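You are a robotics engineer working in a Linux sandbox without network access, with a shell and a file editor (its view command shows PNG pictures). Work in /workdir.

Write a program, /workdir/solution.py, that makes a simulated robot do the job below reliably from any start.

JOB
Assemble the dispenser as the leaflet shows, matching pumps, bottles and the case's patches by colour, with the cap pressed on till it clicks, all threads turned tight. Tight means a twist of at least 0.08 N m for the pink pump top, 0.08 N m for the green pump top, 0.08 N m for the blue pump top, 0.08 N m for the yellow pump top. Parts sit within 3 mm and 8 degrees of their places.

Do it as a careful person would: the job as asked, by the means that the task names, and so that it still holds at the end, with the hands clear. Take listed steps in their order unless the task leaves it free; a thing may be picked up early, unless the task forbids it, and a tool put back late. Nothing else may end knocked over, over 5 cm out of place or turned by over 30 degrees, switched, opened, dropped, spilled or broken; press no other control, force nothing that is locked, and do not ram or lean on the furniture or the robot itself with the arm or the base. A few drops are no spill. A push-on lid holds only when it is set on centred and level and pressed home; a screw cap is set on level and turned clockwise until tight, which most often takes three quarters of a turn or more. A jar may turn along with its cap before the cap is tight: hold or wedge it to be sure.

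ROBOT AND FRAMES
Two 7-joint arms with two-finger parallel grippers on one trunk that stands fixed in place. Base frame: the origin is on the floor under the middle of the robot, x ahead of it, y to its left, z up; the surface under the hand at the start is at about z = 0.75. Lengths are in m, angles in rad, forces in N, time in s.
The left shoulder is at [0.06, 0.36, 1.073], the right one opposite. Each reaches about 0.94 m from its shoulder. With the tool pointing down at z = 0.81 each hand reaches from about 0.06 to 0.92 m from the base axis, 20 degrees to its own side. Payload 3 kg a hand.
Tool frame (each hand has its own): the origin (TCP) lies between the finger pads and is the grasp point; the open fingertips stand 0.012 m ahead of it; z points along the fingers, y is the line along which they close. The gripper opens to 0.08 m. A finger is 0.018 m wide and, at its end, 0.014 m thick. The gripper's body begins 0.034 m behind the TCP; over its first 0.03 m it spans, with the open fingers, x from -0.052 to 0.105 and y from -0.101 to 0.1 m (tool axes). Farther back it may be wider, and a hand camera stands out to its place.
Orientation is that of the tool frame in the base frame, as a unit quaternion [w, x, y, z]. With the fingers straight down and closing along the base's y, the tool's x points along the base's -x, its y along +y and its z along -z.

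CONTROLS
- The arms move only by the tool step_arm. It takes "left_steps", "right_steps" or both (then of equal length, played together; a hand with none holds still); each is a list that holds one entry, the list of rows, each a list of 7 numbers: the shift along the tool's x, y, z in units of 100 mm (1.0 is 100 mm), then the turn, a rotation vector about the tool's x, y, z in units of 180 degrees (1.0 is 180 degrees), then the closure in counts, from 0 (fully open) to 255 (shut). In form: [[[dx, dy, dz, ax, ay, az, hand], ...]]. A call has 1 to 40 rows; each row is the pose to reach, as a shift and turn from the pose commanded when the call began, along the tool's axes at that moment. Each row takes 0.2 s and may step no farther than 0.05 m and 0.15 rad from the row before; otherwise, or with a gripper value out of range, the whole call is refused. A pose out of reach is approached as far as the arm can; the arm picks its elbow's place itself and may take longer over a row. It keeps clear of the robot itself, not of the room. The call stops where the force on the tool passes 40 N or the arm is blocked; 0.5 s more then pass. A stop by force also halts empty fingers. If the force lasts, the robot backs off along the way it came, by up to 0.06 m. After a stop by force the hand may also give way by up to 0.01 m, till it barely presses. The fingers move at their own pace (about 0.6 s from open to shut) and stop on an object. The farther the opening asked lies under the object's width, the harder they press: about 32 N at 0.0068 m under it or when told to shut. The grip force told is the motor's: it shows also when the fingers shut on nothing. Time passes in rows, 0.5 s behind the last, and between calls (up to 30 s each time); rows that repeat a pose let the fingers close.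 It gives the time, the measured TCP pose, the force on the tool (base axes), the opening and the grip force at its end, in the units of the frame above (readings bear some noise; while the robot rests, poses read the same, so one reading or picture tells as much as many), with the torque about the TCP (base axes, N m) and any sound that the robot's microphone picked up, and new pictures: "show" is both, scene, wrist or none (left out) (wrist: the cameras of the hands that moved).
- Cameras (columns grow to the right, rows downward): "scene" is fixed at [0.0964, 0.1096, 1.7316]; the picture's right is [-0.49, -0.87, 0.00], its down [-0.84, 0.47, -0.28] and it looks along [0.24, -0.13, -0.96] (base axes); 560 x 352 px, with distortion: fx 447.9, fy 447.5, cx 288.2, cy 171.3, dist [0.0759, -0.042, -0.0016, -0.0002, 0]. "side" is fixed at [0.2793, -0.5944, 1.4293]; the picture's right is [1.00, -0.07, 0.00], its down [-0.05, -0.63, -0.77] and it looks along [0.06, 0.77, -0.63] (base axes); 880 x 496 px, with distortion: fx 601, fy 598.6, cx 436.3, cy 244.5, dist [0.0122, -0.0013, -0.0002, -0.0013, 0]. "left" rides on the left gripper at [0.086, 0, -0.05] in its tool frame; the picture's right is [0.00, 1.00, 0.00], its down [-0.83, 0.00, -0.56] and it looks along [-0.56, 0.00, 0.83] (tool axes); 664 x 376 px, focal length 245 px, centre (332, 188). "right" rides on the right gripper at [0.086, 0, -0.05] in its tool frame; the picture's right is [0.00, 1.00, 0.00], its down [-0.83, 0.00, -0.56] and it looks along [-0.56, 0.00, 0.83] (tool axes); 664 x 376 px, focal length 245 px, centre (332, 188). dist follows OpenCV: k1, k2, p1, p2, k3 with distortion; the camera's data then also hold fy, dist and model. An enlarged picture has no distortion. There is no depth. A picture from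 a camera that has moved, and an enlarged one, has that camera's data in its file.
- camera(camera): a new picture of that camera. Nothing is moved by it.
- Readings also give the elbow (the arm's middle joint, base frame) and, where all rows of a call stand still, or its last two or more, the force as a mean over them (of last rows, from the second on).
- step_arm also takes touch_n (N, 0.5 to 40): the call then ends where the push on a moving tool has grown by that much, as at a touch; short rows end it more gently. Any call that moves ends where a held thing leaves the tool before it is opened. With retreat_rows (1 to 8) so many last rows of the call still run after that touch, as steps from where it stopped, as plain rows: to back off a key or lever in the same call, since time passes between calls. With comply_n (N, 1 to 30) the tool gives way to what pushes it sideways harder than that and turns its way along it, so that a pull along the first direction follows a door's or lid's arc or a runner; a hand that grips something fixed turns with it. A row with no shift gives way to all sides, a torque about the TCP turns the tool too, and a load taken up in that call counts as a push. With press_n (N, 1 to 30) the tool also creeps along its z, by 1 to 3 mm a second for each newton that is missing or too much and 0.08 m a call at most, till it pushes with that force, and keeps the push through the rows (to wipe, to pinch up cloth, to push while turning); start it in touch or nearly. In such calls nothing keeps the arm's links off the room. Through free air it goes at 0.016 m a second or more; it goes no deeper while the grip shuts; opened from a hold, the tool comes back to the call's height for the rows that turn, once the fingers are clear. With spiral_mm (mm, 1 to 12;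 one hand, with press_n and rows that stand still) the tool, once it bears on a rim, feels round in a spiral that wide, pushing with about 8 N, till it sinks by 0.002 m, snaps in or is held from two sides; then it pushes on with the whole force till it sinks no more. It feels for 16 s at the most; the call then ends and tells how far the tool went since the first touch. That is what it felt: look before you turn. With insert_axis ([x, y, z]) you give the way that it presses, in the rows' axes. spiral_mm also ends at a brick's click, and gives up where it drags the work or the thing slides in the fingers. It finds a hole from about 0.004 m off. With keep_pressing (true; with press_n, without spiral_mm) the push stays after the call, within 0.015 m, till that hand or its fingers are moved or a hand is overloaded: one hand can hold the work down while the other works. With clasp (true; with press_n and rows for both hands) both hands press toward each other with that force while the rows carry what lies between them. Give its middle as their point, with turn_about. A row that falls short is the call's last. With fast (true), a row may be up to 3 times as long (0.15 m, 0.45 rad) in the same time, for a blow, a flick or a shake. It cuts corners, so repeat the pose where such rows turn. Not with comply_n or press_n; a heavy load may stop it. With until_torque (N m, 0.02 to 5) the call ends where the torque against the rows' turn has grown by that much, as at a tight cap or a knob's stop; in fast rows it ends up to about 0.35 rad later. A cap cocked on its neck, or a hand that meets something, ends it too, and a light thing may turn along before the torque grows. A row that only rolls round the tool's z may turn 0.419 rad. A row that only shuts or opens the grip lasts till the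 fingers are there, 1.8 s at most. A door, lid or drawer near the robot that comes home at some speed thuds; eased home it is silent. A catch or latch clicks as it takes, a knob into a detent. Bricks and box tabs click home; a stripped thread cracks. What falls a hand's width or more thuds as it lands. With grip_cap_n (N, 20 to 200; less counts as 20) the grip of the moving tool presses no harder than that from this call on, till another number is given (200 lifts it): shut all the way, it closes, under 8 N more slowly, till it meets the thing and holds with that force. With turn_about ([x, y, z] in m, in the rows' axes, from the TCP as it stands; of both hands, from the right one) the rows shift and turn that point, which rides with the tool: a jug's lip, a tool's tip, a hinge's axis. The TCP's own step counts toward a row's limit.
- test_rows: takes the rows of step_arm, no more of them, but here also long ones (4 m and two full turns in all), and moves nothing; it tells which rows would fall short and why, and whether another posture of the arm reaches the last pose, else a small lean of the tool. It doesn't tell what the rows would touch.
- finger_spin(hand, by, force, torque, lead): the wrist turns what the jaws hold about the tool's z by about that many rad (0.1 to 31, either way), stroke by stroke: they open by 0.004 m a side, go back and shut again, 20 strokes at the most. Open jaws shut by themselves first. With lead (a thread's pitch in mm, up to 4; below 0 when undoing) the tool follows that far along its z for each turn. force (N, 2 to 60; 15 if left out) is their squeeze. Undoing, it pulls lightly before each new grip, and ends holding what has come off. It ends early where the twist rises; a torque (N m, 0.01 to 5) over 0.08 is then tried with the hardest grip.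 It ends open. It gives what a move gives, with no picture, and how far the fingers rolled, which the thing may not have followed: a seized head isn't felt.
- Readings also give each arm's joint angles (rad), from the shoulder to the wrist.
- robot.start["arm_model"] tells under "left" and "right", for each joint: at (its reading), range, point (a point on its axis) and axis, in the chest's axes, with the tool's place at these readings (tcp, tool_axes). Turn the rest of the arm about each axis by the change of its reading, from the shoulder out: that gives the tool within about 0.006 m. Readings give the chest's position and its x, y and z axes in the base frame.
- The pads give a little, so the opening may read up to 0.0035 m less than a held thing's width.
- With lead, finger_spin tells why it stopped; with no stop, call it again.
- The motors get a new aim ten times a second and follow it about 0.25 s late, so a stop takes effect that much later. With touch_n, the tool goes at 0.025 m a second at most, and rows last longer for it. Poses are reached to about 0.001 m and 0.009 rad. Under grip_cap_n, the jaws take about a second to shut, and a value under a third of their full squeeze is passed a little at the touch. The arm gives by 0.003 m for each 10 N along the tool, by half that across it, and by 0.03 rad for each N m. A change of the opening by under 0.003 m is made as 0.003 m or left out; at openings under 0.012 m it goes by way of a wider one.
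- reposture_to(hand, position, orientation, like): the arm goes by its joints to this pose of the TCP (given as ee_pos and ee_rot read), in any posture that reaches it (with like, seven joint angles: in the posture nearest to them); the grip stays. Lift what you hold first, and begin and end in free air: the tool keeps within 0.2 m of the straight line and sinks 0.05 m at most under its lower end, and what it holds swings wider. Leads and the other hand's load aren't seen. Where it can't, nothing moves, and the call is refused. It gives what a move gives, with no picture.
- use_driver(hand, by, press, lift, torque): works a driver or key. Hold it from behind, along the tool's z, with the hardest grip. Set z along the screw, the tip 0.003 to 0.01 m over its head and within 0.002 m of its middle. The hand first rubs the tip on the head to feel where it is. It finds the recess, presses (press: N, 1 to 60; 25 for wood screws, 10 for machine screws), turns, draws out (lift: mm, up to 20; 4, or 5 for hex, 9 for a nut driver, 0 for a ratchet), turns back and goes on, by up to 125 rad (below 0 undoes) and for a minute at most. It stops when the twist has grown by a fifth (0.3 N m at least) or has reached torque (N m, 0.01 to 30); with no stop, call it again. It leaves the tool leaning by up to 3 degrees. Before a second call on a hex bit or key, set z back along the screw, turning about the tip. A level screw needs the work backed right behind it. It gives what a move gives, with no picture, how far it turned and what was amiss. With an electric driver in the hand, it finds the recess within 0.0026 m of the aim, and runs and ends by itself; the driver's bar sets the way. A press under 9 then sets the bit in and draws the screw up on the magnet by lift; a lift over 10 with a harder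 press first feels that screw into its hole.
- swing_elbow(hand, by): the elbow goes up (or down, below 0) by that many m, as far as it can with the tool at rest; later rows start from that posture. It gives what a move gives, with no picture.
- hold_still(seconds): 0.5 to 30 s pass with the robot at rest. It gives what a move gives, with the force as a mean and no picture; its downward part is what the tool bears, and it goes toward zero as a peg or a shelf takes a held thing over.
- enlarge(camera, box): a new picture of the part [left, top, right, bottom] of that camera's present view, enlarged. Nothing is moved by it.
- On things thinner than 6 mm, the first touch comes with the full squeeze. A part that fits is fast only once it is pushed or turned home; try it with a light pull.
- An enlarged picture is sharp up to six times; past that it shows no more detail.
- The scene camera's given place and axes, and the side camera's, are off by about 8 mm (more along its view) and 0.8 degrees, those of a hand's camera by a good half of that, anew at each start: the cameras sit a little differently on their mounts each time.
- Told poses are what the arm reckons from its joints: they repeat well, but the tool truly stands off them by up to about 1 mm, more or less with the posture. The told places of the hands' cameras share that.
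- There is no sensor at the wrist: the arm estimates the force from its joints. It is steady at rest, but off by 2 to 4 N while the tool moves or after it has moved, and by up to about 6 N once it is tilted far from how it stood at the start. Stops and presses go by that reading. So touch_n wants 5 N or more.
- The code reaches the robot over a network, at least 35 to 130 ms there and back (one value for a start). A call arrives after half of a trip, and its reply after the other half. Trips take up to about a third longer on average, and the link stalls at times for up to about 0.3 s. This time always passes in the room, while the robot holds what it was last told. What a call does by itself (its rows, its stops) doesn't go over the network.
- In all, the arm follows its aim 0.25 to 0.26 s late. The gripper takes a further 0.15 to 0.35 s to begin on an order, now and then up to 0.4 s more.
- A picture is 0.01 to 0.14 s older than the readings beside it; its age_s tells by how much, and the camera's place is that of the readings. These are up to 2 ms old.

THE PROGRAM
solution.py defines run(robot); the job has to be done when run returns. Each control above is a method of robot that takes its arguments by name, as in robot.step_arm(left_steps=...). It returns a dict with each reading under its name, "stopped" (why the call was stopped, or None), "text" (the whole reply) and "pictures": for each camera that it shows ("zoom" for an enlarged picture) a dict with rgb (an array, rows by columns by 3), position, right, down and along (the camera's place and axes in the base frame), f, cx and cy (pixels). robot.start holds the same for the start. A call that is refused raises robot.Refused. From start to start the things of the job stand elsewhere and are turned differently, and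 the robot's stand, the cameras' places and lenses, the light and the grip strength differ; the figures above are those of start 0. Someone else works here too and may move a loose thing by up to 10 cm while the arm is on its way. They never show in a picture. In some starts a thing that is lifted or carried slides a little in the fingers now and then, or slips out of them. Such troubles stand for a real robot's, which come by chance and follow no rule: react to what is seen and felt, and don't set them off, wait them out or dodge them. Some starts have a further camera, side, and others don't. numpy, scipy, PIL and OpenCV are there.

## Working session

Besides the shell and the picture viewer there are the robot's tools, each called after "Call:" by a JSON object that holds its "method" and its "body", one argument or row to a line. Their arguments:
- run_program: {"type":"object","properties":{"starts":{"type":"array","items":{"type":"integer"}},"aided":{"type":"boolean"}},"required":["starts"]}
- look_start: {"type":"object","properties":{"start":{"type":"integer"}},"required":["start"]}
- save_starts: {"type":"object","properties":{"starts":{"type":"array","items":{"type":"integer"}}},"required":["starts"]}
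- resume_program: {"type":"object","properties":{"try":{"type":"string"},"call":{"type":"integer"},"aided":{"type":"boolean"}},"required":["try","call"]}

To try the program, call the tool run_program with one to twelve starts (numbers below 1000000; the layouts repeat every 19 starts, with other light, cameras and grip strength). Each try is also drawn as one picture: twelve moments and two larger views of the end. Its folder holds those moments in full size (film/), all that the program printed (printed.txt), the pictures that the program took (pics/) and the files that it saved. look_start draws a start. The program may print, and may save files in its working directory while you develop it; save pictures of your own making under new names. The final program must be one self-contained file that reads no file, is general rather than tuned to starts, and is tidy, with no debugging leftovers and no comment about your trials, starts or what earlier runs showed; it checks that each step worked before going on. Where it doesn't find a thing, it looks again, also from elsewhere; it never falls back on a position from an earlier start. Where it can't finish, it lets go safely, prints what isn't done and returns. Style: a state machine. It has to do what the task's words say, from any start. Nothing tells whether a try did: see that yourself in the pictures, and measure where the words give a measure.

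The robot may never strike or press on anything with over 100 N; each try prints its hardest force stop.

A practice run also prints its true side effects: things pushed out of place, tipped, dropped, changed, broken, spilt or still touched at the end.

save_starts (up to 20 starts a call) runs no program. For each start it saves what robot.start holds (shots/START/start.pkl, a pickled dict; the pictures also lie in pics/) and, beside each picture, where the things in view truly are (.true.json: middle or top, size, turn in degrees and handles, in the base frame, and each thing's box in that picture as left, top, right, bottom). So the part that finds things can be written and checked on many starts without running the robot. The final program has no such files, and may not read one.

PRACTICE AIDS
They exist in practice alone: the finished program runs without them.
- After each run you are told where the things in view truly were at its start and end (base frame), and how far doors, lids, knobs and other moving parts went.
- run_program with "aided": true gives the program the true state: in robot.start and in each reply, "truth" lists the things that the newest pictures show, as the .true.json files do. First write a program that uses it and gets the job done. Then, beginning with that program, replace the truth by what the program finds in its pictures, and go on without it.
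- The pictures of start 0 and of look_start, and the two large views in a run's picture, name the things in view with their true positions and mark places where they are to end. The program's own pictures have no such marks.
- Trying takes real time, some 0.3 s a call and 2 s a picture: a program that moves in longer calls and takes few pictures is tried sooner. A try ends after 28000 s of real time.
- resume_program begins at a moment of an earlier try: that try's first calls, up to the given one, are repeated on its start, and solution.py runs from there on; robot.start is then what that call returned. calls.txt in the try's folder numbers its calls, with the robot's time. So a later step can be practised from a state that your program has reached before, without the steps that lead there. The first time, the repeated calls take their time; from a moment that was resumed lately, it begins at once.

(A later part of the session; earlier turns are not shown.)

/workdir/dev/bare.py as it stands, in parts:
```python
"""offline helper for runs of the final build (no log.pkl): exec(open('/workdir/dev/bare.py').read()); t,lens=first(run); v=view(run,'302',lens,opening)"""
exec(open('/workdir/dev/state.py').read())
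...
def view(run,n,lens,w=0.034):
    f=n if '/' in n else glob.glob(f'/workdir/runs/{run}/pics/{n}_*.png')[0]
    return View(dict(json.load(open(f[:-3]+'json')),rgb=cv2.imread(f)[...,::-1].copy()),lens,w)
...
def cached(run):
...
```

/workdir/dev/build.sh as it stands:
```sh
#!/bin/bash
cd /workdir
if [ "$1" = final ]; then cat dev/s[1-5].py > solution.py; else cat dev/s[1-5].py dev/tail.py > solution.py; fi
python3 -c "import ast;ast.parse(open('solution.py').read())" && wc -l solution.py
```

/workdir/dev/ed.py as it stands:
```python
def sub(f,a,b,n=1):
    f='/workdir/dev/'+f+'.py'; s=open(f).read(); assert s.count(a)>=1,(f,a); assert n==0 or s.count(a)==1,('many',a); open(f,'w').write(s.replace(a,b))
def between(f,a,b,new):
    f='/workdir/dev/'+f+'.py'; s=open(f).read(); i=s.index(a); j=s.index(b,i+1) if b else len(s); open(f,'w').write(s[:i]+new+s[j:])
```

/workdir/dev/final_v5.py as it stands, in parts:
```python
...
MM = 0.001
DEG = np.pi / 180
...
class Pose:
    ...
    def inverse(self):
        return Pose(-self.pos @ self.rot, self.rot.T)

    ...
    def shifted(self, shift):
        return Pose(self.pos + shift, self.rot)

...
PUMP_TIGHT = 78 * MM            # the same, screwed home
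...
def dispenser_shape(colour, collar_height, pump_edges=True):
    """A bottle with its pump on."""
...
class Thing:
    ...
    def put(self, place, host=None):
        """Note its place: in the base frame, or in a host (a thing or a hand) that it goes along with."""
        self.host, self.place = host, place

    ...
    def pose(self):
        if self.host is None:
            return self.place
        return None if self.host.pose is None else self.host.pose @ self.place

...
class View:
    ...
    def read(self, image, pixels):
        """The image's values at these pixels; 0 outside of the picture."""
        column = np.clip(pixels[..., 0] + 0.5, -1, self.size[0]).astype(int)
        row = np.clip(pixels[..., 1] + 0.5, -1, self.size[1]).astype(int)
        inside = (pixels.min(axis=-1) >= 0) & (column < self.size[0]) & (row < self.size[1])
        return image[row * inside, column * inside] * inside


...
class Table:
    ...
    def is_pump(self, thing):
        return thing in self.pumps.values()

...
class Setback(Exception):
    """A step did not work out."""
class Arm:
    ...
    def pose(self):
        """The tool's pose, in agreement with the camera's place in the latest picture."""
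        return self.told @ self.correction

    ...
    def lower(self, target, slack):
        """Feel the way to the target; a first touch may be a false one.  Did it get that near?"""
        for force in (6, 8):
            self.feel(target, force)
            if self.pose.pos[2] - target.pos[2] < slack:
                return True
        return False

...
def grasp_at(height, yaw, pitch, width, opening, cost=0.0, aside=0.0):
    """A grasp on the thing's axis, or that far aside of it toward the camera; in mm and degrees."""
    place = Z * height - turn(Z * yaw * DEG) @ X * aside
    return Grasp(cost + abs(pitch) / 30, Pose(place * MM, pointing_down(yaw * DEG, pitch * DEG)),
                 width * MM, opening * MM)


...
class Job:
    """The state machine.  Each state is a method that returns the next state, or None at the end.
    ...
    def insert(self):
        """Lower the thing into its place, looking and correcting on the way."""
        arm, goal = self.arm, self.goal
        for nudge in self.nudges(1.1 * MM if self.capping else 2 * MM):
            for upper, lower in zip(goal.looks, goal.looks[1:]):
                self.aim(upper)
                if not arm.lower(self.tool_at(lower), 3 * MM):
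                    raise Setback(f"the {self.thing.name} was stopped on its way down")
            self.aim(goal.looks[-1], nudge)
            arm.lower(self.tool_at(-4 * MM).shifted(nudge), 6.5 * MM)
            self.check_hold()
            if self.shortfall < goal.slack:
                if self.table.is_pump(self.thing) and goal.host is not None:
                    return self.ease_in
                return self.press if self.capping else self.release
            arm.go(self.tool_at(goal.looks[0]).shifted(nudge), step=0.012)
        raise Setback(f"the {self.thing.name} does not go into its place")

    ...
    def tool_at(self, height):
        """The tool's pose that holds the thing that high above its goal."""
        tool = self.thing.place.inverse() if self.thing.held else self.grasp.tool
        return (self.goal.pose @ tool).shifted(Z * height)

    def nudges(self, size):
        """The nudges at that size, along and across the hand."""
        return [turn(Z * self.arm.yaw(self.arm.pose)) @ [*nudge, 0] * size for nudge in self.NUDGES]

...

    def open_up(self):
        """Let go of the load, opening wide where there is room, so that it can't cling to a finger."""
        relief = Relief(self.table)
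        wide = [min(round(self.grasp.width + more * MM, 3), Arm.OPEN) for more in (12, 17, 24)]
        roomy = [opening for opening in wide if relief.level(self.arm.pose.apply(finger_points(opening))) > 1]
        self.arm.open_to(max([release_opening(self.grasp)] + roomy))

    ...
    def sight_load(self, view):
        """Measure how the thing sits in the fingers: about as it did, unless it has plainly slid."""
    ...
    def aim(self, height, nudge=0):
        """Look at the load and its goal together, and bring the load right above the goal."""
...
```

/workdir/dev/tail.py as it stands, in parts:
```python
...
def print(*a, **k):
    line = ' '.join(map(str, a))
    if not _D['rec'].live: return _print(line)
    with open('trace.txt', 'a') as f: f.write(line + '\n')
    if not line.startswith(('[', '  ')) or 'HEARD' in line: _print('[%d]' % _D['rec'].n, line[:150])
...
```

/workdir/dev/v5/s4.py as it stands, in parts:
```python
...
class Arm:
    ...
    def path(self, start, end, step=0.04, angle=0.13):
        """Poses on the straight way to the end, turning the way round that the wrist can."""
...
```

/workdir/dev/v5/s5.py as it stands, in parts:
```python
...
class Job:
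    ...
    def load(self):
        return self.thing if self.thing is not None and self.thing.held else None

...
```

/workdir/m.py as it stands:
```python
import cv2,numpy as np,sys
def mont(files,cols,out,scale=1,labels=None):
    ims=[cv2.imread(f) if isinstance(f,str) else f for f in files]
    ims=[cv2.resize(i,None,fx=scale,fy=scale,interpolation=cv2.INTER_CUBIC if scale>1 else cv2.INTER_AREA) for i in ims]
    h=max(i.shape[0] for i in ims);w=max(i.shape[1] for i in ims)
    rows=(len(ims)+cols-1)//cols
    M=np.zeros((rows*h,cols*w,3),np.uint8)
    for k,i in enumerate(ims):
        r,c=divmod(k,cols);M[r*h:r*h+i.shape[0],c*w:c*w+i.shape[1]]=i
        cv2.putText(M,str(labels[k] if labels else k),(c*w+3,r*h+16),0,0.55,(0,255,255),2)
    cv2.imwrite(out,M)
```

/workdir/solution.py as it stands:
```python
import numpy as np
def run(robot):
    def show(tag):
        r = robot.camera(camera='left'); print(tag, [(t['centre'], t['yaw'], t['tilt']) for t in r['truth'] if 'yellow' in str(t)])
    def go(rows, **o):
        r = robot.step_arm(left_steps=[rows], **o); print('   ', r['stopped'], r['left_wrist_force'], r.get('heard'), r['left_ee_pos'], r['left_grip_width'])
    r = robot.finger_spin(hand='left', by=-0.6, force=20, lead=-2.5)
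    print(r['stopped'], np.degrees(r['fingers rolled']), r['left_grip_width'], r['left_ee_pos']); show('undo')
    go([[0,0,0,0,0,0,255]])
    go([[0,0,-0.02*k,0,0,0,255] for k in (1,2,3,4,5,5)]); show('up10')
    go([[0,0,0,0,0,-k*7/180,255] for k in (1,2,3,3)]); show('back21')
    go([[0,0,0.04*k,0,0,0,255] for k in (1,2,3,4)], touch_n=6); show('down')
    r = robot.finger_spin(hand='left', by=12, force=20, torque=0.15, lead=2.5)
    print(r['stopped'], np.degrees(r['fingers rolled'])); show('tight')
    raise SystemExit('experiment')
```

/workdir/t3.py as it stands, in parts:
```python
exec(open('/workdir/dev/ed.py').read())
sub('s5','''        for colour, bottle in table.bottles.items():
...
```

```bash
cd /workdir; cp dev/final_v5.py solution.py; sed -n 140,182p runs/035_start348/calls.txt | awk '{printf "%s:%.1f:%s ", $1,$2-p,substr($4,1,4); p=$2}'; echo; grep -l "pump was stopped on its way" runs/*/printed.txt; for f in $(grep -l "pump was stopped on its way" runs/*/trace.txt); do echo $f; grep -B5 "pump was stopped on its way" $f | cut -c1-170 | head -14; done; python - <<'EOF'
import glob
exec(open('m.py').read())
P=lambda n:glob.glob(f'runs/035_start348/pics/{n}_*.png')[0]
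mont([cv2.imread(P(n))[:190,200:460] for n in ('171','199')],2,'/tmp/a.png',2)
EOF
```

```text
140:295.1:step 141:1.5:step 142:1.2:step 143:2.0:step 144:0.0:enla 145:4.2:step 146:1.0:step 147:0.0:came 148:1.2:step 149:1.6:step 150:1.2:step 151:3.2:step 152:4.2:step 153:0.0:came 154:0.1:enla 155:2.6:step 156:0.0:came 157:0.1:enla 158:2.6:step 159:0.0:came 160:0.1:enla 161:3.2:step 162:0.1:came 163:0.0:enla 164:2.8:step 165:0.0:came 166:0.1:enla 167:9.4:test 168:1.2:step 169:0.1:enla 170:6.3:step 171:1.2:step 172:0.9:step 173:0.1:came 174:1.3:step 175:2.1:step 176:1.1:step 177:3.2:step 178:3.3:step 179:0.1:came 180:0.0:enla 181:2.8:step 182:0.0:came 
runs/017_start44/printed.txt
runs/017_start50/printed.txt
runs/035_start348/printed.txt
runs/017_start44/trace.txt
[234 t=445 r=907] insert: move the pink pump
    load q 0.33 0.37 in hand [ 9.6  0.2 15.4] [ 0.7151 -0.1632  0.9222] y-5 t0.5 ERR [ 2.   0.7 -0.3] yaw 0 tilt 1
    settle miss [-0.3  0.4 -0.4]
    feel True left [-0.4 -0.2 51.9] [-0.7, 1.1, 2.6]
    feel True left [-0.5 -0.4 51.9] [-1.3, 1.0, 3.3]
Setback (move the pink pump): the pink pump was stopped on its way down
--
[260 t=487 r=1001] insert: move the pink pump
    load q 0.35 0.36 in hand [ 9.6  0.2 15.4] [ 0.7151 -0.1646  0.9217] y-5 t0.3 ERR [1.2 0.3 0.2] yaw -0 tilt 1
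    settle miss [-0.   0.  -0.5]
    feel True left [-0.1  0.6 52.1] [-2.0, 0.8, 2.2]
    feel True left [-0.2  0.1 52.1] [-1.7, 1.5, 1.5]
Setback (move the pink pump): the pink pump was stopped on its way down
runs/017_start50/trace.txt
[182 t=366 r=766] insert: move the blue pump
    load q 0.35 0.38 in hand [-0.1 -0.8 14.6] [ 0.501  -0.0218  0.925 ] y-11 t0.4 ERR [-0.8 -2.9  2.5] yaw 0 tilt 2
    settle miss [ 0.3 -0.  -0. ]
    feel True left [ 0.4 -0.3 52.1] [2.1, -0.2, 0.0]
    feel True left [ 0.6 -0.6 52. ] [1.7, -1.0, 1.3]
Setback (move the blue pump): the blue pump was stopped on its way down
--
[209 t=410 r=867] insert: move the blue pump
    load q 0.32 0.35 in hand [-0.1 -0.7 14.6] [ 0.5002 -0.0219  0.9248] y-11 t0.6 ERR [-0.7 -3.1  2.3] yaw 0 tilt 2
    settle miss [-0.1  0.4  0. ]
    feel True left [ 0.5  0.1 52.3] [0.4, 0.4, 0.1]
    feel True left [ 0.6 -0.1 52.3] [0.0, 0.4, -0.7]
Setback (move the blue pump): the blue pump was stopped on its way down
--
```

View /tmp/a.png

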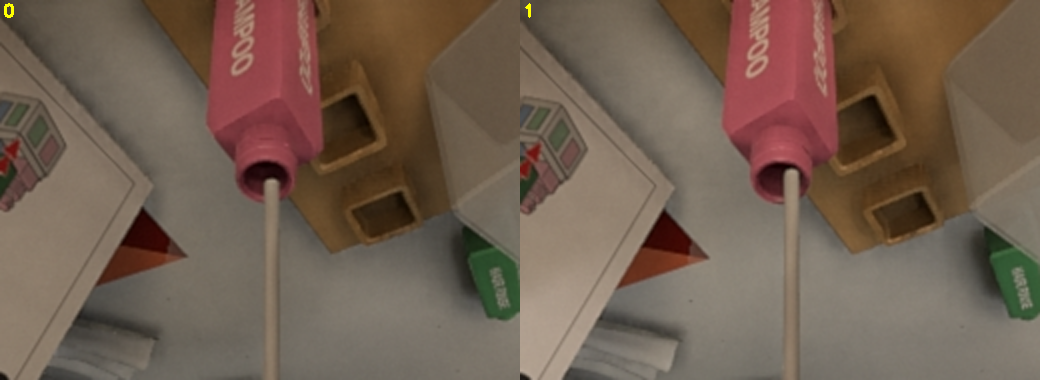

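```bash
cd /workdir; export OMP_NUM_THREADS=1; cat > /tmp/e.py <<'EOF'
exec(open('/workdir/dev/ed.py').read())
sub('s5','''                self.aim(upper)
                if not arm.lower(self.tool_at(lower), 3 * MM):
                    raise Setback(f"the {self.thing.name} was stopped on its way down")
''','''                self.lead_in(upper, lower)
''')
sub('s5','''    def open_up(self):''','''    def lead_in(self, upper, lower):
        """Lower the load from one height above its goal to the next.  A pump's tube may have to feel for its hole."""
        for nudge in self.nudges(2.5 * MM)[1:8 if self.table.is_pump(self.thing) else 2]:
            self.aim(upper, nudge)
            if self.arm.lower(self.tool_at(lower).shifted(nudge), 3 * MM):
                return
            self.arm.go(self.tool_at(upper).shifted(nudge), step=0.012)
        raise Setback(f"the {self.thing.name} was stopped on its way down")

    def open_up(self):''')
EOF
python /tmp/e.py; dev/build.sh final; cp solution.py dev/final_v5.py; cp dev/s[1-5].py dev/v5/; awk 'length>120' solution.py; diff dev/final_v4.py solution.py; cat > /tmp/t2.py <<'EOF'
exec(open('/workdir/dev/bare.py').read())
run='035_start332'
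t,lens=cached(run)
class R: 
    Refused=Exception; start={}
job=Job(R()); job.table=t
b=t.bottles['blue']; b.shape=dispenser_shape('blue',PUMP_TIGHT); t.tight.add('blue')
job.grasp=grasp_at(92.2,90,0,19,36); job.seat=job.grasp.tool.inverse(); job.thing=b; job.fumbles=1
class A:
    opening=0.018; heard=[]
job.arm=A()
for n in ['229','256','259','285','333']:
    v=view(run,n,lens,0.019); job.arm.pose=v.tool; b.put(job.seat,job.arm); job.sight_load(v)
    print(n,np.round(b.place.inverse().pos/MM,1),round(b.pose.tilt/DEG,1))
EOF
python /tmp/t2.py
```

```text
2190 solution.py
1532,1534c1532,1534
<     PATIENCE = 7                    # setbacks for one step
<     MOST_MOVES = 16                 # moves for one step
<     MOST_SETBACKS, MOST_STATES = 20, 400        # for the whole job
---
>     PATIENCE = 9                    # setbacks for one step
>     MOST_MOVES = 20                 # moves for one step
>     MOST_SETBACKS, MOST_STATES = 24, 480        # for the whole job
1571c1571
<                 state = self.recover if self.load or not self.exhausted else self.give_up
---
>                 state = self.recover if self.load or self.setbacks[self.step] <= self.PATIENCE else self.give_up
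1658,1659d1657
<         if self.exhausted:
<             return self.give_up
1666c1664
<                 return state
---
>                 return self.give_up if self.exhausted else state
1676a1675,1676
>         if self.exhausted:
>             return self.give_up
1956,1958c1956
<                 self.aim(upper)
<                 if not arm.lower(self.tool_at(lower), 3 * MM):
<                     raise Setback(f"the {self.thing.name} was stopped on its way down")
---
>                 self.lead_in(upper, lower)
2126a2125,2133
>     def lead_in(self, upper, lower):
>         """Lower the load from one height above its goal to the next.  A pump's tube may have to feel for its hole."""
>         for nudge in self.nudges(2.5 * MM)[1:8 if self.table.is_pump(self.thing) else 2]:
>             self.aim(upper, nudge)
>             if self.arm.lower(self.tool_at(lower).shifted(nudge), 3 * MM):
>                 return
>             self.arm.go(self.tool_at(upper).shifted(nudge), step=0.012)
>         raise Setback(f"the {self.thing.name} was stopped on its way down")
> 
2150,2151c2157,2159
<         def fitted(sunk, *spread):
<             return fit(thing.shape, guess.shifted(-Z * sunk * MM), [view], spread, self.table.opaque(), tool.pos, axes)
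---
>         def fitted(sunk, *spread, lean=0):
>             start = guess.shifted(-Z * sunk * MM).turned(across * lean * DEG, tool.pos)
>             return fit(thing.shape, start, [view], spread, self.table.opaque(), tool.pos, axes)
2161a2170,2174
>         if quality < 0.25 and self.fumbles and thing is not self.table.cap:         # it may hang askew
>             askew, quality = max((fitted(sunk, 4, 2, 5, 6, 8, 6 * roll, lean=lean)
>                                   for sunk in (0, 15) for lean in (0, 15, -15)), key=lambda result: result[1])
>             if quality > 0.7:
>                 pose, self.seat = askew, tool.inverse() @ askew
229 [-0.2 -0.1 92.2] 0.1
256 [  1.6   1.1 110.2] 11.4
259 [  1.5   1.2 110.3] 10.3
285 [  1.4   1.3 110.3] 10.1
333 [  1.4   0.8 109.2] 25.1
```

Call:
{"method": "run_program", "body": {
  "starts": [349,350,351,352,353,354,355,356,357,358]
}}

```text
start 349: the program ran to its end; ended at 619 s after 328 calls; force stops 0; side effects: none; picture: runs/039_start349/film.png
truly, at the start (base frame, m): dispenser case middle [0.398, -0.018, 0.78], turned -97.0 degrees; pink travel bottle middle [0.385, 0.138, 0.806], turned -83.0 degrees; green travel bottle middle [0.373, 0.246, 0.806], turned -83.0 degrees; blue travel bottle middle [0.392, 0.085, 0.806], turned -83.0 degrees; yellow travel bottle middle [0.415, 0.206, 0.806], turned -28.0 degrees; pink pump top middle [0.358, -0.161, 0.819], turned -99.0 degrees; green pump top middle [0.342, -0.268, 0.819], turned -99.0 degrees; blue pump top middle [0.367, -0.108, 0.819], turned -99.0 degrees; yellow pump top middle [0.35, -0.214, 0.819], turned -99.0 degrees; dispenser cap middle [0.248, 0.133, 0.793], turned -31.0 degrees; hand soap pump middle [0.726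, -0.186, 0.937], slid to -0.0 (shut 0.0, open 0.013); hand soap bottle collar middle [0.734, -0.193, 0.836], turned -132.0 degrees; hand soap bottle middle [0.734, -0.193, 0.828], turned -132.0 degrees; round cap middle [0.733, -0.1, 0.829], turned -82.0 degrees; pointed cap middle [0.726, -0.065, 0.841], turned -90.0 degrees; crumpled tissue middle [0.622, 0.319, 0.757], its own corners [[0.555, 0.332, 0.76], [0.608, 0.255, 0.758], [0.688, 0.299, 0.756], [0.653, 0.386, 0.755]], 74% lying open
truly, at the end (base frame, m): dispenser case middle [0.396, -0.025, 0.78], turned -93.0 degrees; pink travel bottle middle [0.384, -0.011, 0.797], turned -93.0 degrees; green travel bottle middle [0.383, -0.037, 0.797], turned -3.0 degrees; blue travel bottle middle [0.408, -0.038, 0.797], turned -93.0 degrees; yellow travel bottle middle [0.41, -0.012, 0.797], turned -93.0 degrees; pink pump top middle [0.383, -0.011, 0.813], turned -95.0 degrees; green pump top middle [0.382, -0.036, 0.813], turned -95.0 degrees; blue pump top middle [0.408, -0.038, 0.813], turned -95.0 degrees; yellow pump top middle [0.409, -0.012, 0.813], turned -96.0 degrees; dispenser cap middle [0.396, -0.025, 0.835], turned -3.0 degrees; dispenser leaflet middle [0.555, 0.017, 0.883], turned -91.0 degrees; pump rack middle [0.355, -0.188, 0.794], turned -99.0 degrees; bottle board middle [0.343, 0.161, 0.763], turned -83.0 degrees; right desk drawer middle [0.39, -0.003, 0.649], slid to 0.0 (shut 0.0, open 0.35); hand soap pump middle [0.726, -0.186, 0.937], slid to -0.0 (shut 0.0, open 0.013); round cap middle [0.733, -0.1, 0.829], turned -82.0 degrees
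truly, parts that move: hand soap pump slides from 0 (shut) to 13 (open) mm: -0 at the start, -0 to -0 on the way, -0 at the end; lamp neck turns from -25 (shut) to 20 (open) degrees: 0 at the start, 0 to 0 on the way, 0 at the end; sprayer button slides from 0 (shut) to 4 (open) mm: -0 at the start, -0 to -0 on the way, -0 at the end; right desk drawer slides from 0 (shut) to 350 (open) mm: 0 at the start, 0 to 0 on the way, 0 at the end
Setback (move the green bottle to the case): the case is not where it was
The dispenser is assembled.

start 350: the program ran to its end; ended at 604 s after 332 calls; force stops 0; side effects: none; picture: runs/039_start350/film.png
truly, at the start (base frame, m): dispenser case middle [0.5, 0.042, 0.78], turned -103.0 degrees; pink travel bottle middle [0.474, 0.186, 0.806], turned -97.0 degrees; green travel bottle middle [0.471, 0.387, 0.762], turned 10.0 degrees; blue travel bottle middle [0.467, 0.132, 0.806], turned -97.0 degrees; yellow travel bottle middle [0.481, 0.239, 0.806], turned -97.0 degrees; pink pump top middle [0.425, -0.122, 0.819], turned -84.0 degrees; green pump top middle [0.436, -0.23, 0.819], turned -84.0 degrees; blue pump top middle [0.42, -0.068, 0.819], turned -84.0 degrees; yellow pump top middle [0.431, -0.176, 0.819], turned -84.0 degrees; dispenser cap middle [0.384, 0.3, 0.796], turned 48.0 degrees; hand soap pump middle [0.826, -0.136, 0.937], slid to -0.0 (shut 0.0, open 0.013); hand soap bottle collar middle [0.834, -0.143, 0.836], turned -132.0 degrees; dispenser leaflet middle [0.654, 0.062, 0.883], turned -90.0 degrees; hand soap bottle middle [0.834, -0.143, 0.828], turned -132.0 degrees; round cap middle [0.833, -0.05, 0.829], turned -82.0 degrees; pointed cap middle [0.827, -0.015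, 0.841], turned -90.0 degrees
truly, at the end (base frame, m): dispenser case middle [0.5, 0.044, 0.78], turned -103.0 degrees; pink travel bottle middle [0.491, 0.06, 0.797], turned -103.0 degrees; green travel bottle middle [0.485, 0.035, 0.797], turned 168.0 degrees; blue travel bottle middle [0.51, 0.029, 0.797], turned -103.0 degrees; yellow travel bottle middle [0.516, 0.054, 0.797], turned -103.0 degrees; pink pump top middle [0.49, 0.06, 0.813], turned -106.0 degrees; green pump top middle [0.485, 0.035, 0.813], turned -104.0 degrees; blue pump top middle [0.509, 0.029, 0.813], turned -104.0 degrees; yellow pump top middle [0.516, 0.054, 0.813], turned -102.0 degrees; dispenser cap middle [0.5, 0.044, 0.835], turned 77.0 degrees; dispenser leaflet middle [0.654, 0.062, 0.883], turned -90.0 degrees; pump rack middle [0.428, -0.149, 0.794], turned -84.0 degrees; bottle board middle [0.436, 0.217, 0.763], turned -98.0 degrees; right desk drawer middle [0.49, 0.047, 0.649], slid to 0.0 (shut 0.0, open 0.35); hand soap pump middle [0.826, -0.136, 0.937], slid to -0.0 (shut 0.0, open 0.013); hand soap bottle collar middle [0.834, -0.143, 0.836], turned -132.0 degrees
truly, parts that move: hand soap pump slides from 0 (shut) to 13 (open) mm: -0 at the start, -0 to -0 on the way, -0 at the end; right desk drawer slides from 0 (shut) to 350 (open) mm: 0 at the start, 0 to 0 on the way, 0 at the end
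The green bottle has slid in the fingers, and is taken anew.
The dispenser is assembled.

start 351: the program ran to its end; ended at 645 s after 337 calls; force stops 0; side effects: none; picture: runs/039_start351/film.png
truly, at the start (base frame, m): dispenser case middle [0.413, -0.01, 0.78], turned -71.0 degrees; pink travel bottle middle [0.431, 0.144, 0.806], turned -92.0 degrees; green travel bottle middle [0.475, 0.245, 0.806], turned 128.0 degrees; blue travel bottle middle [0.463, 0.073, 0.806], turned 80.0 degrees; yellow travel bottle middle [0.467, 0.199, 0.806], turned -65.0 degrees; pink pump top middle [0.375, -0.159, 0.819], turned -86.0 degrees; green pump top middle [0.382, -0.267, 0.819], turned -86.0 degrees; blue pump top middle [0.371, -0.105, 0.819], turned -86.0 degrees; yellow pump top middle [0.378, -0.213, 0.819], turned -86.0 degrees; dispenser cap middle [0.318, 0.113, 0.796], turned -140.0 degrees; hand soap pump middle [0.776, -0.186, 0.937], slid to -0.0 (shut 0.0, open 0.013); bottle board middle [0.393, 0.172, 0.763], turned -92.0 degrees; dispenser leaflet middle [0.601, -0.003, 0.883], turned -90.0 degrees; hand soap bottle collar middle [0.784, -0.193, 0.836], turned -132.0 degrees; hand soap bottle middle [0.784, -0.193, 0.828], turned -132.0 degrees; crumpled tissue middle [0.672, 0.319, 0.757], its own corners [[0.605, 0.332, 0.76], [0.658, 0.255, 0.758], [0.738, 0.299, 0.756], [0.703, 0.386, 0.755]], 74% lying open
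truly, at the end (base frame, m): dispenser case middle [0.41, -0.008, 0.78], turned -68.0 degrees; pink travel bottle middle [0.393, -0.001, 0.797], turned -158.0 degrees; green travel bottle middle [0.402, -0.025, 0.797], turned -68.0 degrees; blue travel bottle middle [0.427, -0.015, 0.797], turned 22.0 degrees; yellow travel bottle middle [0.417, 0.009, 0.797], turned -68.0 degrees; pink pump top middle [0.393, -0.001, 0.813], turned -69.0 degrees; green pump top middle [0.402, -0.025, 0.813], turned -63.0 degrees; blue pump top middle [0.427, -0.015, 0.813], turned -70.0 degrees; yellow pump top middle [0.417, 0.009, 0.813], turned -70.0 degrees; dispenser cap middle [0.41, -0.008, 0.835], turned -158.0 degrees; dispenser leaflet middle [0.601, -0.003, 0.883], turned -90.0 degrees; pump rack middle [0.377, -0.186, 0.794], turned -86.0 degrees; bottle board middle [0.391, 0.173, 0.763], turned -94.0 degrees; right desk drawer middle [0.44, -0.003, 0.649], slid to 0.0 (shut 0.0, open 0.35); hand soap pump middle [0.776, -0.186, 0.937], slid to -0.0 (shut 0.0, open 0.013); hand soap bottle collar middle [0.784, -0.193, 0.836], turned -132.0 degrees
truly, parts that move: hand soap pump slides from 0 (shut) to 13 (open) mm: -0 at the start, -0 to -0 on the way, -0 at the end; right desk drawer slides from 0 (shut) to 350 (open) mm: 0 at the start, 0 to 0 on the way, 0 at the end
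The dispenser is assembled.

start 352: the program ran to its end; ended at 626 s after 329 calls; force stops 0; side effects: none; picture: runs/039_start352/film.png
truly, at the start (base frame, m): dispenser case middle [0.402, -0.04, 0.78], turned -110.0 degrees; pink travel bottle middle [0.381, 0.124, 0.806], turned -82.0 degrees; green travel bottle middle [0.457, 0.271, 0.762], turned 126.0 degrees; blue travel bottle middle [0.389, 0.071, 0.806], turned -82.0 degrees; yellow travel bottle middle [0.373, 0.178, 0.806], turned -82.0 degrees; pink pump top middle [0.376, -0.211, 0.819], turned -87.0 degrees; green pump top middle [0.38, -0.319, 0.819], turned -87.0 degrees; blue pump top middle [0.373, -0.157, 0.819], turned -87.0 degrees; yellow pump top middle [0.378, -0.265, 0.819], turned -87.0 degrees; dispenser cap middle [0.273, 0.073, 0.796], turned 98.0 degrees; hand soap pump middle [0.726, -0.236, 0.937], slid to -0.0 (shut 0.0, open 0.013); crumpled tissue middle [0.622, 0.269, 0.757], its own corners [[0.555, 0.282, 0.76], [0.608, 0.205, 0.758], [0.688, 0.249, 0.756], [0.653, 0.336, 0.755]], 74% lying open; pump rack middle [0.377, -0.238, 0.794], turned -87.0 degrees; USB plug middle [0.766, 0.196, 0.758], turned 82.0 degrees; leather pouch middle [0.753, 0.048, 0.789]; dispenser leaflet middle [0.556, -0.041, 0.883], turned -91.0 degrees
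truly, at the end (base frame, m): dispenser case middle [0.403, -0.038, 0.78], turned -110.0 degrees; pink travel bottle middle [0.395, -0.022, 0.797], turned -20.0 degrees; green travel bottle middle [0.386, -0.046, 0.797], turned 160.0 degrees; blue travel bottle middle [0.41, -0.055, 0.797], turned -20.0 degrees; yellow travel bottle middle [0.419, -0.03, 0.797], turned -19.0 degrees; pink pump top middle [0.394, -0.021, 0.813], turned -108.0 degrees; green pump top middle [0.386, -0.045, 0.813], turned -111.0 degrees; blue pump top middle [0.41, -0.054, 0.813], turned -108.0 degrees; yellow pump top middle [0.419, -0.03, 0.813], turned -111.0 degrees; dispenser cap middle [0.403, -0.038, 0.835], turned 70.0 degrees; dispenser leaflet middle [0.556, -0.041, 0.883], turned -91.0 degrees; pump rack middle [0.377, -0.238, 0.794], turned -88.0 degrees; bottle board middle [0.337, 0.146, 0.763], turned -85.0 degrees; right desk drawer middle [0.39, -0.053, 0.649], slid to 0.0 (shut 0.0, open 0.35); pointed cap middle [0.727, -0.115, 0.841], turned -90.0 degrees; hand soap pump middle [0.726, -0.236, 0.937], slid to -0.0 (shut 0.0, open 0.013)
truly, parts that move: hand soap pump slides from 0 (shut) to 13 (open) mm: -0 at the start, -0 to -0 on the way, -0 at the end; sprayer button slides from 0 (shut) to 4 (open) mm: -0 at the start, -0 to -0 on the way, -0 at the end; right desk drawer slides from 0 (shut) to 350 (open) mm: 0 at the start, 0 to 0 on the way, 0 at the end
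The dispenser is assembled.

start 353: the program ran to its end; ended at 681 s after 382 calls; force stops 0; side effects: none; picture: runs/039_start353/film.png
truly, at the start (base frame, m): dispenser case middle [0.399, -0.116, 0.78], turned -88.0 degrees; pink travel bottle middle [0.365, 0.026, 0.806], turned -91.0 degrees; green travel bottle middle [0.469, 0.147, 0.762], turned -4.0 degrees; blue travel bottle middle [0.364, -0.028, 0.806], turned -91.0 degrees; yellow travel bottle middle [0.366, 0.08, 0.806], turned -91.0 degrees; pink pump top middle [0.356, -0.259, 0.819], turned -93.0 degrees; green pump top middle [0.352, -0.367, 0.819], turned -93.0 degrees; blue pump top middle [0.359, -0.205, 0.819], turned -93.0 degrees; yellow pump top middle [0.354, -0.313, 0.819], turned -93.0 degrees; dispenser cap middle [0.273, 0.018, 0.796], turned 134.0 degrees; pump rack middle [0.356, -0.286, 0.794], turned -93.0 degrees; dispenser leaflet middle [0.565, -0.11, 0.883], turned -90.0 degrees; hand soap pump middle [0.726, -0.286, 0.937], slid to -0.0 (shut 0.0, open 0.013); hand soap bottle collar middle [0.734, -0.293, 0.836], turned -132.0 degrees; bottle board middle [0.325, 0.053, 0.763], turned -91.0 degrees; hand soap bottle middle [0.734, -0.293, 0.828], turned -132.0 degrees
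truly, at the end (base frame, m): dispenser case middle [0.399, -0.136, 0.78], turned -86.0 degrees; pink travel bottle middle [0.385, -0.123, 0.797], turned -86.0 degrees; green travel bottle middle [0.387, -0.149, 0.797], turned -175.0 degrees; blue travel bottle middle [0.413, -0.148, 0.797], turned -86.0 degrees; yellow travel bottle middle [0.411, -0.121, 0.797], turned -86.0 degrees; pink pump top middle [0.385, -0.123, 0.813], turned -85.0 degrees; green pump top middle [0.386, -0.149, 0.813], turned -89.0 degrees; blue pump top middle [0.413, -0.148, 0.813], turned -87.0 degrees; yellow pump top middle [0.41, -0.121, 0.813], turned -88.0 degrees; dispenser cap middle [0.399, -0.136, 0.835], turned -176.0 degrees; dispenser leaflet middle [0.565, -0.11, 0.883], turned -90.0 degrees; pump rack middle [0.356, -0.286, 0.794], turned -93.0 degrees; bottle board middle [0.324, 0.053, 0.763], turned -92.0 degrees; hand soap pump middle [0.726, -0.286, 0.937], slid to -0.0 (shut 0.0, open 0.013); right desk drawer middle [0.39, -0.103, 0.649], slid to 0.0 (shut 0.0, open 0.35); round cap middle [0.733, -0.199, 0.829], turned -82.0 degrees
truly, parts that move: hand soap pump slides from 0 (shut) to 13 (open) mm: -0 at the start, -0 to -0 on the way, -0 at the end; sprayer button slides from 0 (shut) to 4 (open) mm: -0 at the start, -0 to -0 on the way, -0 at the end; right desk drawer slides from 0 (shut) to 350 (open) mm: 0 at the start, 0 to 0 on the way, 0 at the end; left desk drawer slides from 0 (shut) to 350 (open) mm: 0 at the start, 0 to 0 on the way, 0 at the end
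Setback (move the blue bottle to the case): the blue bottle was stopped on its way down
Setback (move the green bottle to the case): the case is not where it was
The dispenser is assembled.

start 354: the program ran to its end; ended at 624 s after 333 calls; force stops 0; side effects: none; picture: runs/039_start354/film.png
truly, at the start (base frame, m): dispenser case middle [0.545, 0.078, 0.78], turned -90.0 degrees; pink travel bottle middle [0.517, 0.229, 0.806], turned -96.0 degrees; green travel bottle middle [0.602, 0.41, 0.762], turned -27.0 degrees; blue travel bottle middle [0.511, 0.175, 0.806], turned -96.0 degrees; yellow travel bottle middle [0.523, 0.282, 0.806], turned -96.0 degrees; pink pump top middle [0.493, -0.073, 0.819], turned -101.0 degrees; green pump top middle [0.473, -0.179, 0.819], turned -101.0 degrees; blue pump top middle [0.503, -0.02, 0.819], turned -101.0 degrees; yellow pump top middle [0.483, -0.126, 0.819], turned -101.0 degrees; dispenser cap middle [0.426, 0.372, 0.793], turned 146.0 degrees; dispenser leaflet middle [0.689, -0.006, 0.883], turned -91.0 degrees; pump rack middle [0.489, -0.099, 0.794], turned -101.0 degrees; bottle board middle [0.48, 0.26, 0.763], turned -96.0 degrees; round cap middle [0.884, 0.0, 0.829], turned -82.0 degrees; pointed cap middle [0.877, 0.035, 0.841], turned -90.0 degrees; crumpled tissue middle [0.772, 0.419, 0.757], its own corners [[0.705, 0.432, 0.76], [0.758, 0.355, 0.758], [0.838, 0.399, 0.756], [0.803, 0.486, 0.755]], 74% lying open
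truly, at the end (base frame, m): dispenser case middle [0.545, 0.075, 0.78], turned -90.0 degrees; pink travel bottle middle [0.532, 0.088, 0.797], turned -90.0 degrees; green travel bottle middle [0.532, 0.063, 0.797], turned 180.0 degrees; blue travel bottle middle [0.558, 0.062, 0.797], turned -90.0 degrees; yellow travel bottle middle [0.558, 0.088, 0.797], turned -90.0 degrees; pink pump top middle [0.531, 0.088, 0.813], turned -92.0 degrees; green pump top middle [0.532, 0.063, 0.813], turned -95.0 degrees; blue pump top middle [0.558, 0.062, 0.813], turned -91.0 degrees; yellow pump top middle [0.558, 0.088, 0.813], turned -93.0 degrees; dispenser cap middle [0.545, 0.075, 0.835], turned 180.0 degrees; dispenser leaflet middle [0.689, -0.006, 0.883], turned -91.0 degrees; pump rack middle [0.489, -0.099, 0.794], turned -101.0 degrees; bottle board middle [0.479, 0.26, 0.763], turned -97.0 degrees; right desk drawer middle [0.54, 0.097, 0.649], slid to 0.0 (shut 0.0, open 0.35); hand soap pump middle [0.876, -0.086, 0.937], slid to -0.0 (shut 0.0, open 0.013); pointed cap middle [0.877, 0.035, 0.841], turned -90.0 degrees
truly, parts that move: hand soap pump slides from 0 (shut) to 13 (open) mm: -0 at the start, -0 to -0 on the way, -0 at the end; right desk drawer slides from 0 (shut) to 350 (open) mm: 0 at the start, 0 to 0 on the way, 0 at the end; left desk drawer slides from 0 (shut) to 350 (open) mm: 0 at the start, 0 to 0 on the way, 0 at the end
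The dispenser is assembled.

start 355: the program ran to its end; ended at 623 s after 329 calls; force stops 0; side effects: none; picture: runs/039_start355/film.png
truly, at the start (base frame, m): dispenser case middle [0.427, 0.082, 0.78], turned -97.0 degrees; pink travel bottle middle [0.417, 0.242, 0.806], turned -95.0 degrees; green travel bottle middle [0.398, 0.379, 0.806], turned -123.0 degrees; blue travel bottle middle [0.412, 0.188, 0.806], turned -95.0 degrees; yellow travel bottle middle [0.422, 0.296, 0.806], turned -95.0 degrees; pink pump top middle [0.402, -0.075, 0.819], turned -101.0 degrees; green pump top middle [0.38, -0.181, 0.819], turned -101.0 degrees; blue pump top middle [0.412, -0.022, 0.819], turned -101.0 degrees; yellow pump top middle [0.391, -0.128, 0.819], turned -101.0 degrees; dispenser cap middle [0.309, 0.318, 0.796], turned 91.0 degrees; pump rack middle [0.397, -0.101, 0.794], turned -101.0 degrees; dispenser leaflet middle [0.595, 0.09, 0.883], turned -93.0 degrees; hand soap pump middle [0.776, -0.086, 0.937], slid to -0.0 (shut 0.0, open 0.013); bottle board middle [0.379, 0.273, 0.763], turned -95.0 degrees; crumpled tissue middle [0.672, 0.419, 0.757], its own corners [[0.605, 0.432, 0.76], [0.658, 0.355, 0.758], [0.738, 0.399, 0.756], [0.703, 0.486, 0.755]], 74% lying open; hair tie middle [0.735, 0.515, 0.752]
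truly, at the end (base frame, m): dispenser case middle [0.427, 0.082, 0.78], turned -95.0 degrees; pink travel bottle middle [0.416, 0.095, 0.797], turned -95.0 degrees; green travel bottle middle [0.414, 0.07, 0.797], turned -5.0 degrees; blue travel bottle middle [0.44, 0.068, 0.797], turned -95.0 degrees; yellow travel bottle middle [0.442, 0.094, 0.797], turned -95.0 degrees; pink pump top middle [0.415, 0.095, 0.813], turned -96.0 degrees; green pump top middle [0.413, 0.07, 0.813], turned -96.0 degrees; blue pump top middle [0.439, 0.068, 0.813], turned -96.0 degrees; yellow pump top middle [0.441, 0.094, 0.813], turned -97.0 degrees; dispenser cap middle [0.427, 0.082, 0.835], turned 85.0 degrees; dispenser leaflet middle [0.595, 0.09, 0.883], turned -93.0 degrees; pump rack middle [0.397, -0.101, 0.794], turned -101.0 degrees; bottle board middle [0.379, 0.272, 0.763], turned -96.0 degrees; right desk drawer middle [0.44, 0.097, 0.649], slid to 0.0 (shut 0.0, open 0.35); hand soap pump middle [0.776, -0.086, 0.937], slid to -0.0 (shut 0.0, open 0.013); pointed cap middle [0.777, 0.035, 0.841], turned -90.0 degrees
truly, parts that move: hand soap pump slides from 0 (shut) to 13 (open) mm: -0 at the start, -0 to -0 on the way, -0 at the end; sprayer button slides from 0 (shut) to 4 (open) mm: -0 at the start, -0 to -0 on the way, -0 at the end; right desk drawer slides from 0 (shut) to 350 (open) mm: 0 at the start, 0 to 0 on the way, 0 at the end
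The dispenser is assembled.

start 356: the program ran to its end; ended at 594 s after 332 calls; force stops 0; side effects: none; picture: runs/039_start356/film.png
truly, at the start (base frame, m): dispenser case middle [0.377, -0.037, 0.78], turned -61.0 degrees; pink travel bottle middle [0.385, 0.113, 0.806], turned -99.0 degrees; green travel bottle middle [0.403, 0.22, 0.806], turned -99.0 degrees; blue travel bottle middle [0.413, 0.063, 0.806], turned 112.0 degrees; yellow travel bottle middle [0.394, 0.167, 0.806], turned -99.0 degrees; pink pump top middle [0.329, -0.227, 0.819], turned -94.0 degrees; green pump top middle [0.322, -0.334, 0.819], turned -94.0 degrees; blue pump top middle [0.332, -0.173, 0.819], turned -94.0 degrees; yellow pump top middle [0.325, -0.28, 0.819], turned -94.0 degrees; dispenser cap middle [0.25, 0.115, 0.794], turned 111.0 degrees; bottle board middle [0.35, 0.147, 0.763], turned -99.0 degrees; dispenser leaflet middle [0.56, -0.082, 0.883], turned -90.0 degrees; hand soap pump middle [0.726, -0.236, 0.937], slid to -0.0 (shut 0.0, open 0.013); hand soap bottle collar middle [0.734, -0.243, 0.836], turned -132.0 degrees; crumpled tissue middle [0.622, 0.269, 0.757], its own corners [[0.555, 0.282, 0.76], [0.608, 0.205, 0.758], [0.688, 0.249, 0.756], [0.653, 0.336, 0.755]], 74% lying open; pump rack middle [0.328, -0.254, 0.794], turned -94.0 degrees
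truly, at the end (base frame, m): dispenser case middle [0.381, -0.037, 0.78], turned -63.0 degrees; pink travel bottle middle [0.363, -0.031, 0.797], turned -153.0 degrees; green travel bottle middle [0.375, -0.054, 0.797], turned -153.0 degrees; blue travel bottle middle [0.398, -0.042, 0.797], turned 27.0 degrees; yellow travel bottle middle [0.386, -0.019, 0.797], turned -63.0 degrees; pink pump top middle [0.363, -0.032, 0.813], turned -63.0 degrees; green pump top middle [0.375, -0.054, 0.813], turned -64.0 degrees; blue pump top middle [0.398, -0.043, 0.813], turned -65.0 degrees; yellow pump top middle [0.386, -0.019, 0.813], turned -64.0 degrees; dispenser cap middle [0.381, -0.037, 0.835], turned 117.0 degrees; dispenser leaflet middle [0.56, -0.082, 0.883], turned -90.0 degrees; bottle board middle [0.349, 0.146, 0.763], turned -101.0 degrees; pump rack middle [0.328, -0.253, 0.794], turned -94.0 degrees; right desk drawer middle [0.39, -0.053, 0.649], slid to 0.0 (shut 0.0, open 0.35); hand soap pump middle [0.726, -0.236, 0.937], slid to -0.0 (shut 0.0, open 0.013); round cap middle [0.733, -0.15, 0.829], turned -82.0 degrees
truly, parts that move: hand soap pump slides from 0 (shut) to 13 (open) mm: -0 at the start, -0 to -0 on the way, -0 at the end; sprayer button slides from 0 (shut) to 4 (open) mm: -0 at the start, -0 to -0 on the way, -0 at the end; right desk drawer slides from 0 (shut) to 350 (open) mm: 0 at the start, 0 to 0 on the way, 0 at the end; left desk drawer slides from 0 (shut) to 350 (open) mm: 0 at the start, 0 to 0 on the way, 0 at the end
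The dispenser is assembled.

start 357: the program ran to its end; ended at 616 s after 321 calls; force stops 0; side effects: none; picture: runs/039_start357/film.png
truly, at the start (base frame, m): dispenser case middle [0.392, -0.117, 0.78], turned -91.0 degrees; pink travel bottle middle [0.359, 0.031, 0.806], turned -107.0 degrees; green travel bottle middle [0.363, 0.153, 0.806], turned 2.0 degrees; blue travel bottle middle [0.343, -0.021, 0.806], turned -107.0 degrees; yellow travel bottle middle [0.402, 0.073, 0.806], turned 72.0 degrees; pink pump top middle [0.334, -0.272, 0.819], turned -77.0 degrees; green pump top middle [0.359, -0.377, 0.819], turned -77.0 degrees; blue pump top middle [0.321, -0.219, 0.819], turned -77.0 degrees; yellow pump top middle [0.346, -0.324, 0.819], turned -77.0 degrees; dispenser cap middle [0.262, 0.069, 0.796], turned -31.0 degrees; dispenser leaflet middle [0.562, -0.105, 0.883], turned -89.0 degrees; pump rack middle [0.34, -0.298, 0.794], turned -77.0 degrees; crumpled tissue middle [0.622, 0.219, 0.757], its own corners [[0.555, 0.232, 0.76], [0.608, 0.155, 0.758], [0.688, 0.199, 0.756], [0.653, 0.286, 0.755]], 74% lying open; bottle board middle [0.328, 0.068, 0.763], turned -107.0 degrees; hand soap pump middle [0.726, -0.286, 0.937], slid to -0.0 (shut 0.0, open 0.013); leather pouch middle [0.753, -0.002, 0.789]
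truly, at the end (base frame, m): dispenser case middle [0.391, -0.116, 0.78], turned -93.0 degrees; pink travel bottle middle [0.379, -0.102, 0.797], turned -93.0 degrees; green travel bottle middle [0.377, -0.128, 0.797], turned -94.0 degrees; blue travel bottle middle [0.403, -0.129, 0.797], turned -93.0 degrees; yellow travel bottle middle [0.404, -0.104, 0.797], turned 86.0 degrees; pink pump top middle [0.379, -0.102, 0.813], turned -95.0 degrees; green pump top middle [0.377, -0.128, 0.813], turned -97.0 degrees; blue pump top middle [0.402, -0.129, 0.813], turned -95.0 degrees; yellow pump top middle [0.404, -0.104, 0.813], turned -95.0 degrees; dispenser cap middle [0.391, -0.116, 0.835], turned -3.0 degrees; dispenser leaflet middle [0.562, -0.105, 0.883], turned -89.0 degrees; pump rack middle [0.34, -0.298, 0.794], turned -77.0 degrees; bottle board middle [0.327, 0.068, 0.763], turned -108.0 degrees; right desk drawer middle [0.39, -0.103, 0.649], slid to 0.0 (shut 0.0, open 0.35); hand soap pump middle [0.726, -0.286, 0.937], slid to -0.0 (shut 0.0, open 0.013); round cap middle [0.733, -0.199, 0.829], turned -82.0 degrees
truly, parts that move: hand soap pump slides from 0 (shut) to 13 (open) mm: -0 at the start, -0 to -0 on the way, -0 at the end; sprayer button slides from 0 (shut) to 4 (open) mm: -0 at the start, -0 to -0 on the way, -0 at the end; right desk drawer slides from 0 (shut) to 350 (open) mm: 0 at the start, 0 to 0 on the way, 0 at the end
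The dispenser is assembled.

start 358: the program ran to its end; ended at 617 s after 319 calls; force stops 0; side effects: none; picture: runs/039_start358/film.png
truly, at the start (base frame, m): dispenser case middle [0.466, -0.015, 0.78], turned -86.0 degrees; pink travel bottle middle [0.488, 0.164, 0.806], turned -83.0 degrees; green travel bottle middle [0.506, 0.29, 0.806], turned 31.0 degrees; blue travel bottle middle [0.495, 0.11, 0.806], turned -83.0 degrees; yellow travel bottle middle [0.481, 0.217, 0.806], turned -83.0 degrees; pink pump top middle [0.437, -0.172, 0.819], turned -85.0 degrees; green pump top middle [0.447, -0.28, 0.819], turned -85.0 degrees; blue pump top middle [0.433, -0.118, 0.819], turned -85.0 degrees; yellow pump top middle [0.442, -0.226, 0.819], turned -85.0 degrees; dispenser cap middle [0.367, 0.184, 0.796], turned 157.0 degrees; pump rack middle [0.44, -0.199, 0.794], turned -85.0 degrees; dispenser leaflet middle [0.658, -0.01, 0.883], turned -91.0 degrees; bottle board middle [0.445, 0.185, 0.763], turned -83.0 degrees; crumpled tissue middle [0.722, 0.319, 0.757], its own corners [[0.655, 0.332, 0.76], [0.708, 0.255, 0.758], [0.788, 0.299, 0.756], [0.753, 0.386, 0.755]], 74% lying open
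truly, at the end (base frame, m): dispenser case middle [0.467, -0.016, 0.78], turned -88.0 degrees; pink travel bottle middle [0.454, -0.004, 0.797], turned -88.0 degrees; green travel bottle middle [0.455, -0.029, 0.797], turned -87.0 degrees; blue travel bottle middle [0.481, -0.028, 0.797], turned -88.0 degrees; yellow travel bottle middle [0.48, -0.002, 0.797], turned -88.0 degrees; pink pump top middle [0.453, -0.004, 0.813], turned -89.0 degrees; green pump top middle [0.455, -0.029, 0.813], turned -89.0 degrees; blue pump top middle [0.481, -0.028, 0.813], turned -89.0 degrees; yellow pump top middle [0.479, -0.002, 0.813], turned -90.0 degrees; dispenser cap middle [0.467, -0.016, 0.835], turned -178.0 degrees; dispenser leaflet middle [0.658, -0.01, 0.883], turned -91.0 degrees; pump rack middle [0.44, -0.199, 0.794], turned -85.0 degrees; bottle board middle [0.444, 0.185, 0.763], turned -84.0 degrees; right desk drawer middle [0.49, -0.003, 0.649], slid to 0.0 (shut 0.0, open 0.35); hand soap pump middle [0.826, -0.186, 0.937], slid to -0.0 (shut 0.0, open 0.013); hand soap bottle collar middle [0.834, -0.193, 0.836], turned -132.0 degrees
truly, parts that move: right desk drawer slides from 0 (shut) to 350 (open) mm: 0 at the start, 0 to 0 on the way, 0 at the end; sprayer button slides from 0 (shut) to 4 (open) mm: -0 at the start, -0 to -0 on the way, -0 at the end; hand soap pump slides from 0 (shut) to 13 (open) mm: -0 at the start, -0 to -0 on the way, -0 at the end
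The dispenser is assembled.
```

```bash
cd /workdir; python - <<'EOF'
import glob,json,os
exec(open('m.py').read())
def sel(run,k,n):
    fs=[f for f in sorted(glob.glob(f'runs/{run}/pics/*.png')) if not os.path.basename(f).startswith('000')]
    C=[l.split() for l in open(f'runs/{run}/calls.txt')]
    call=[int(c[0]) for c in C if c[3]=='finger_spin'][k]
    i=sum(1 for c in C if c[3] in('camera','enlarge') and int(c[0])<=call)
    return [f for f in fs[i+3:] if json.load(open(f[:-3]+'json'))['position'][2]<1.08][:n]
a=sel('039_start353',1,5)+sel('039_start353',3,5)+sel('039_start349',3,5)
mont(a,5,'/tmp/a.png',0.45,[os.path.basename(f)[:3] for f in a])
ends=[]
for s in range(349,359):
    fs=sorted(glob.glob(f'runs/039_start{s}/pics/*.png'))[-1]; ends.append(fs)
mont(ends,5,'/tmp/b.png',0.45,list(range(349,359)))
EOF
```

```text
(no output)
```

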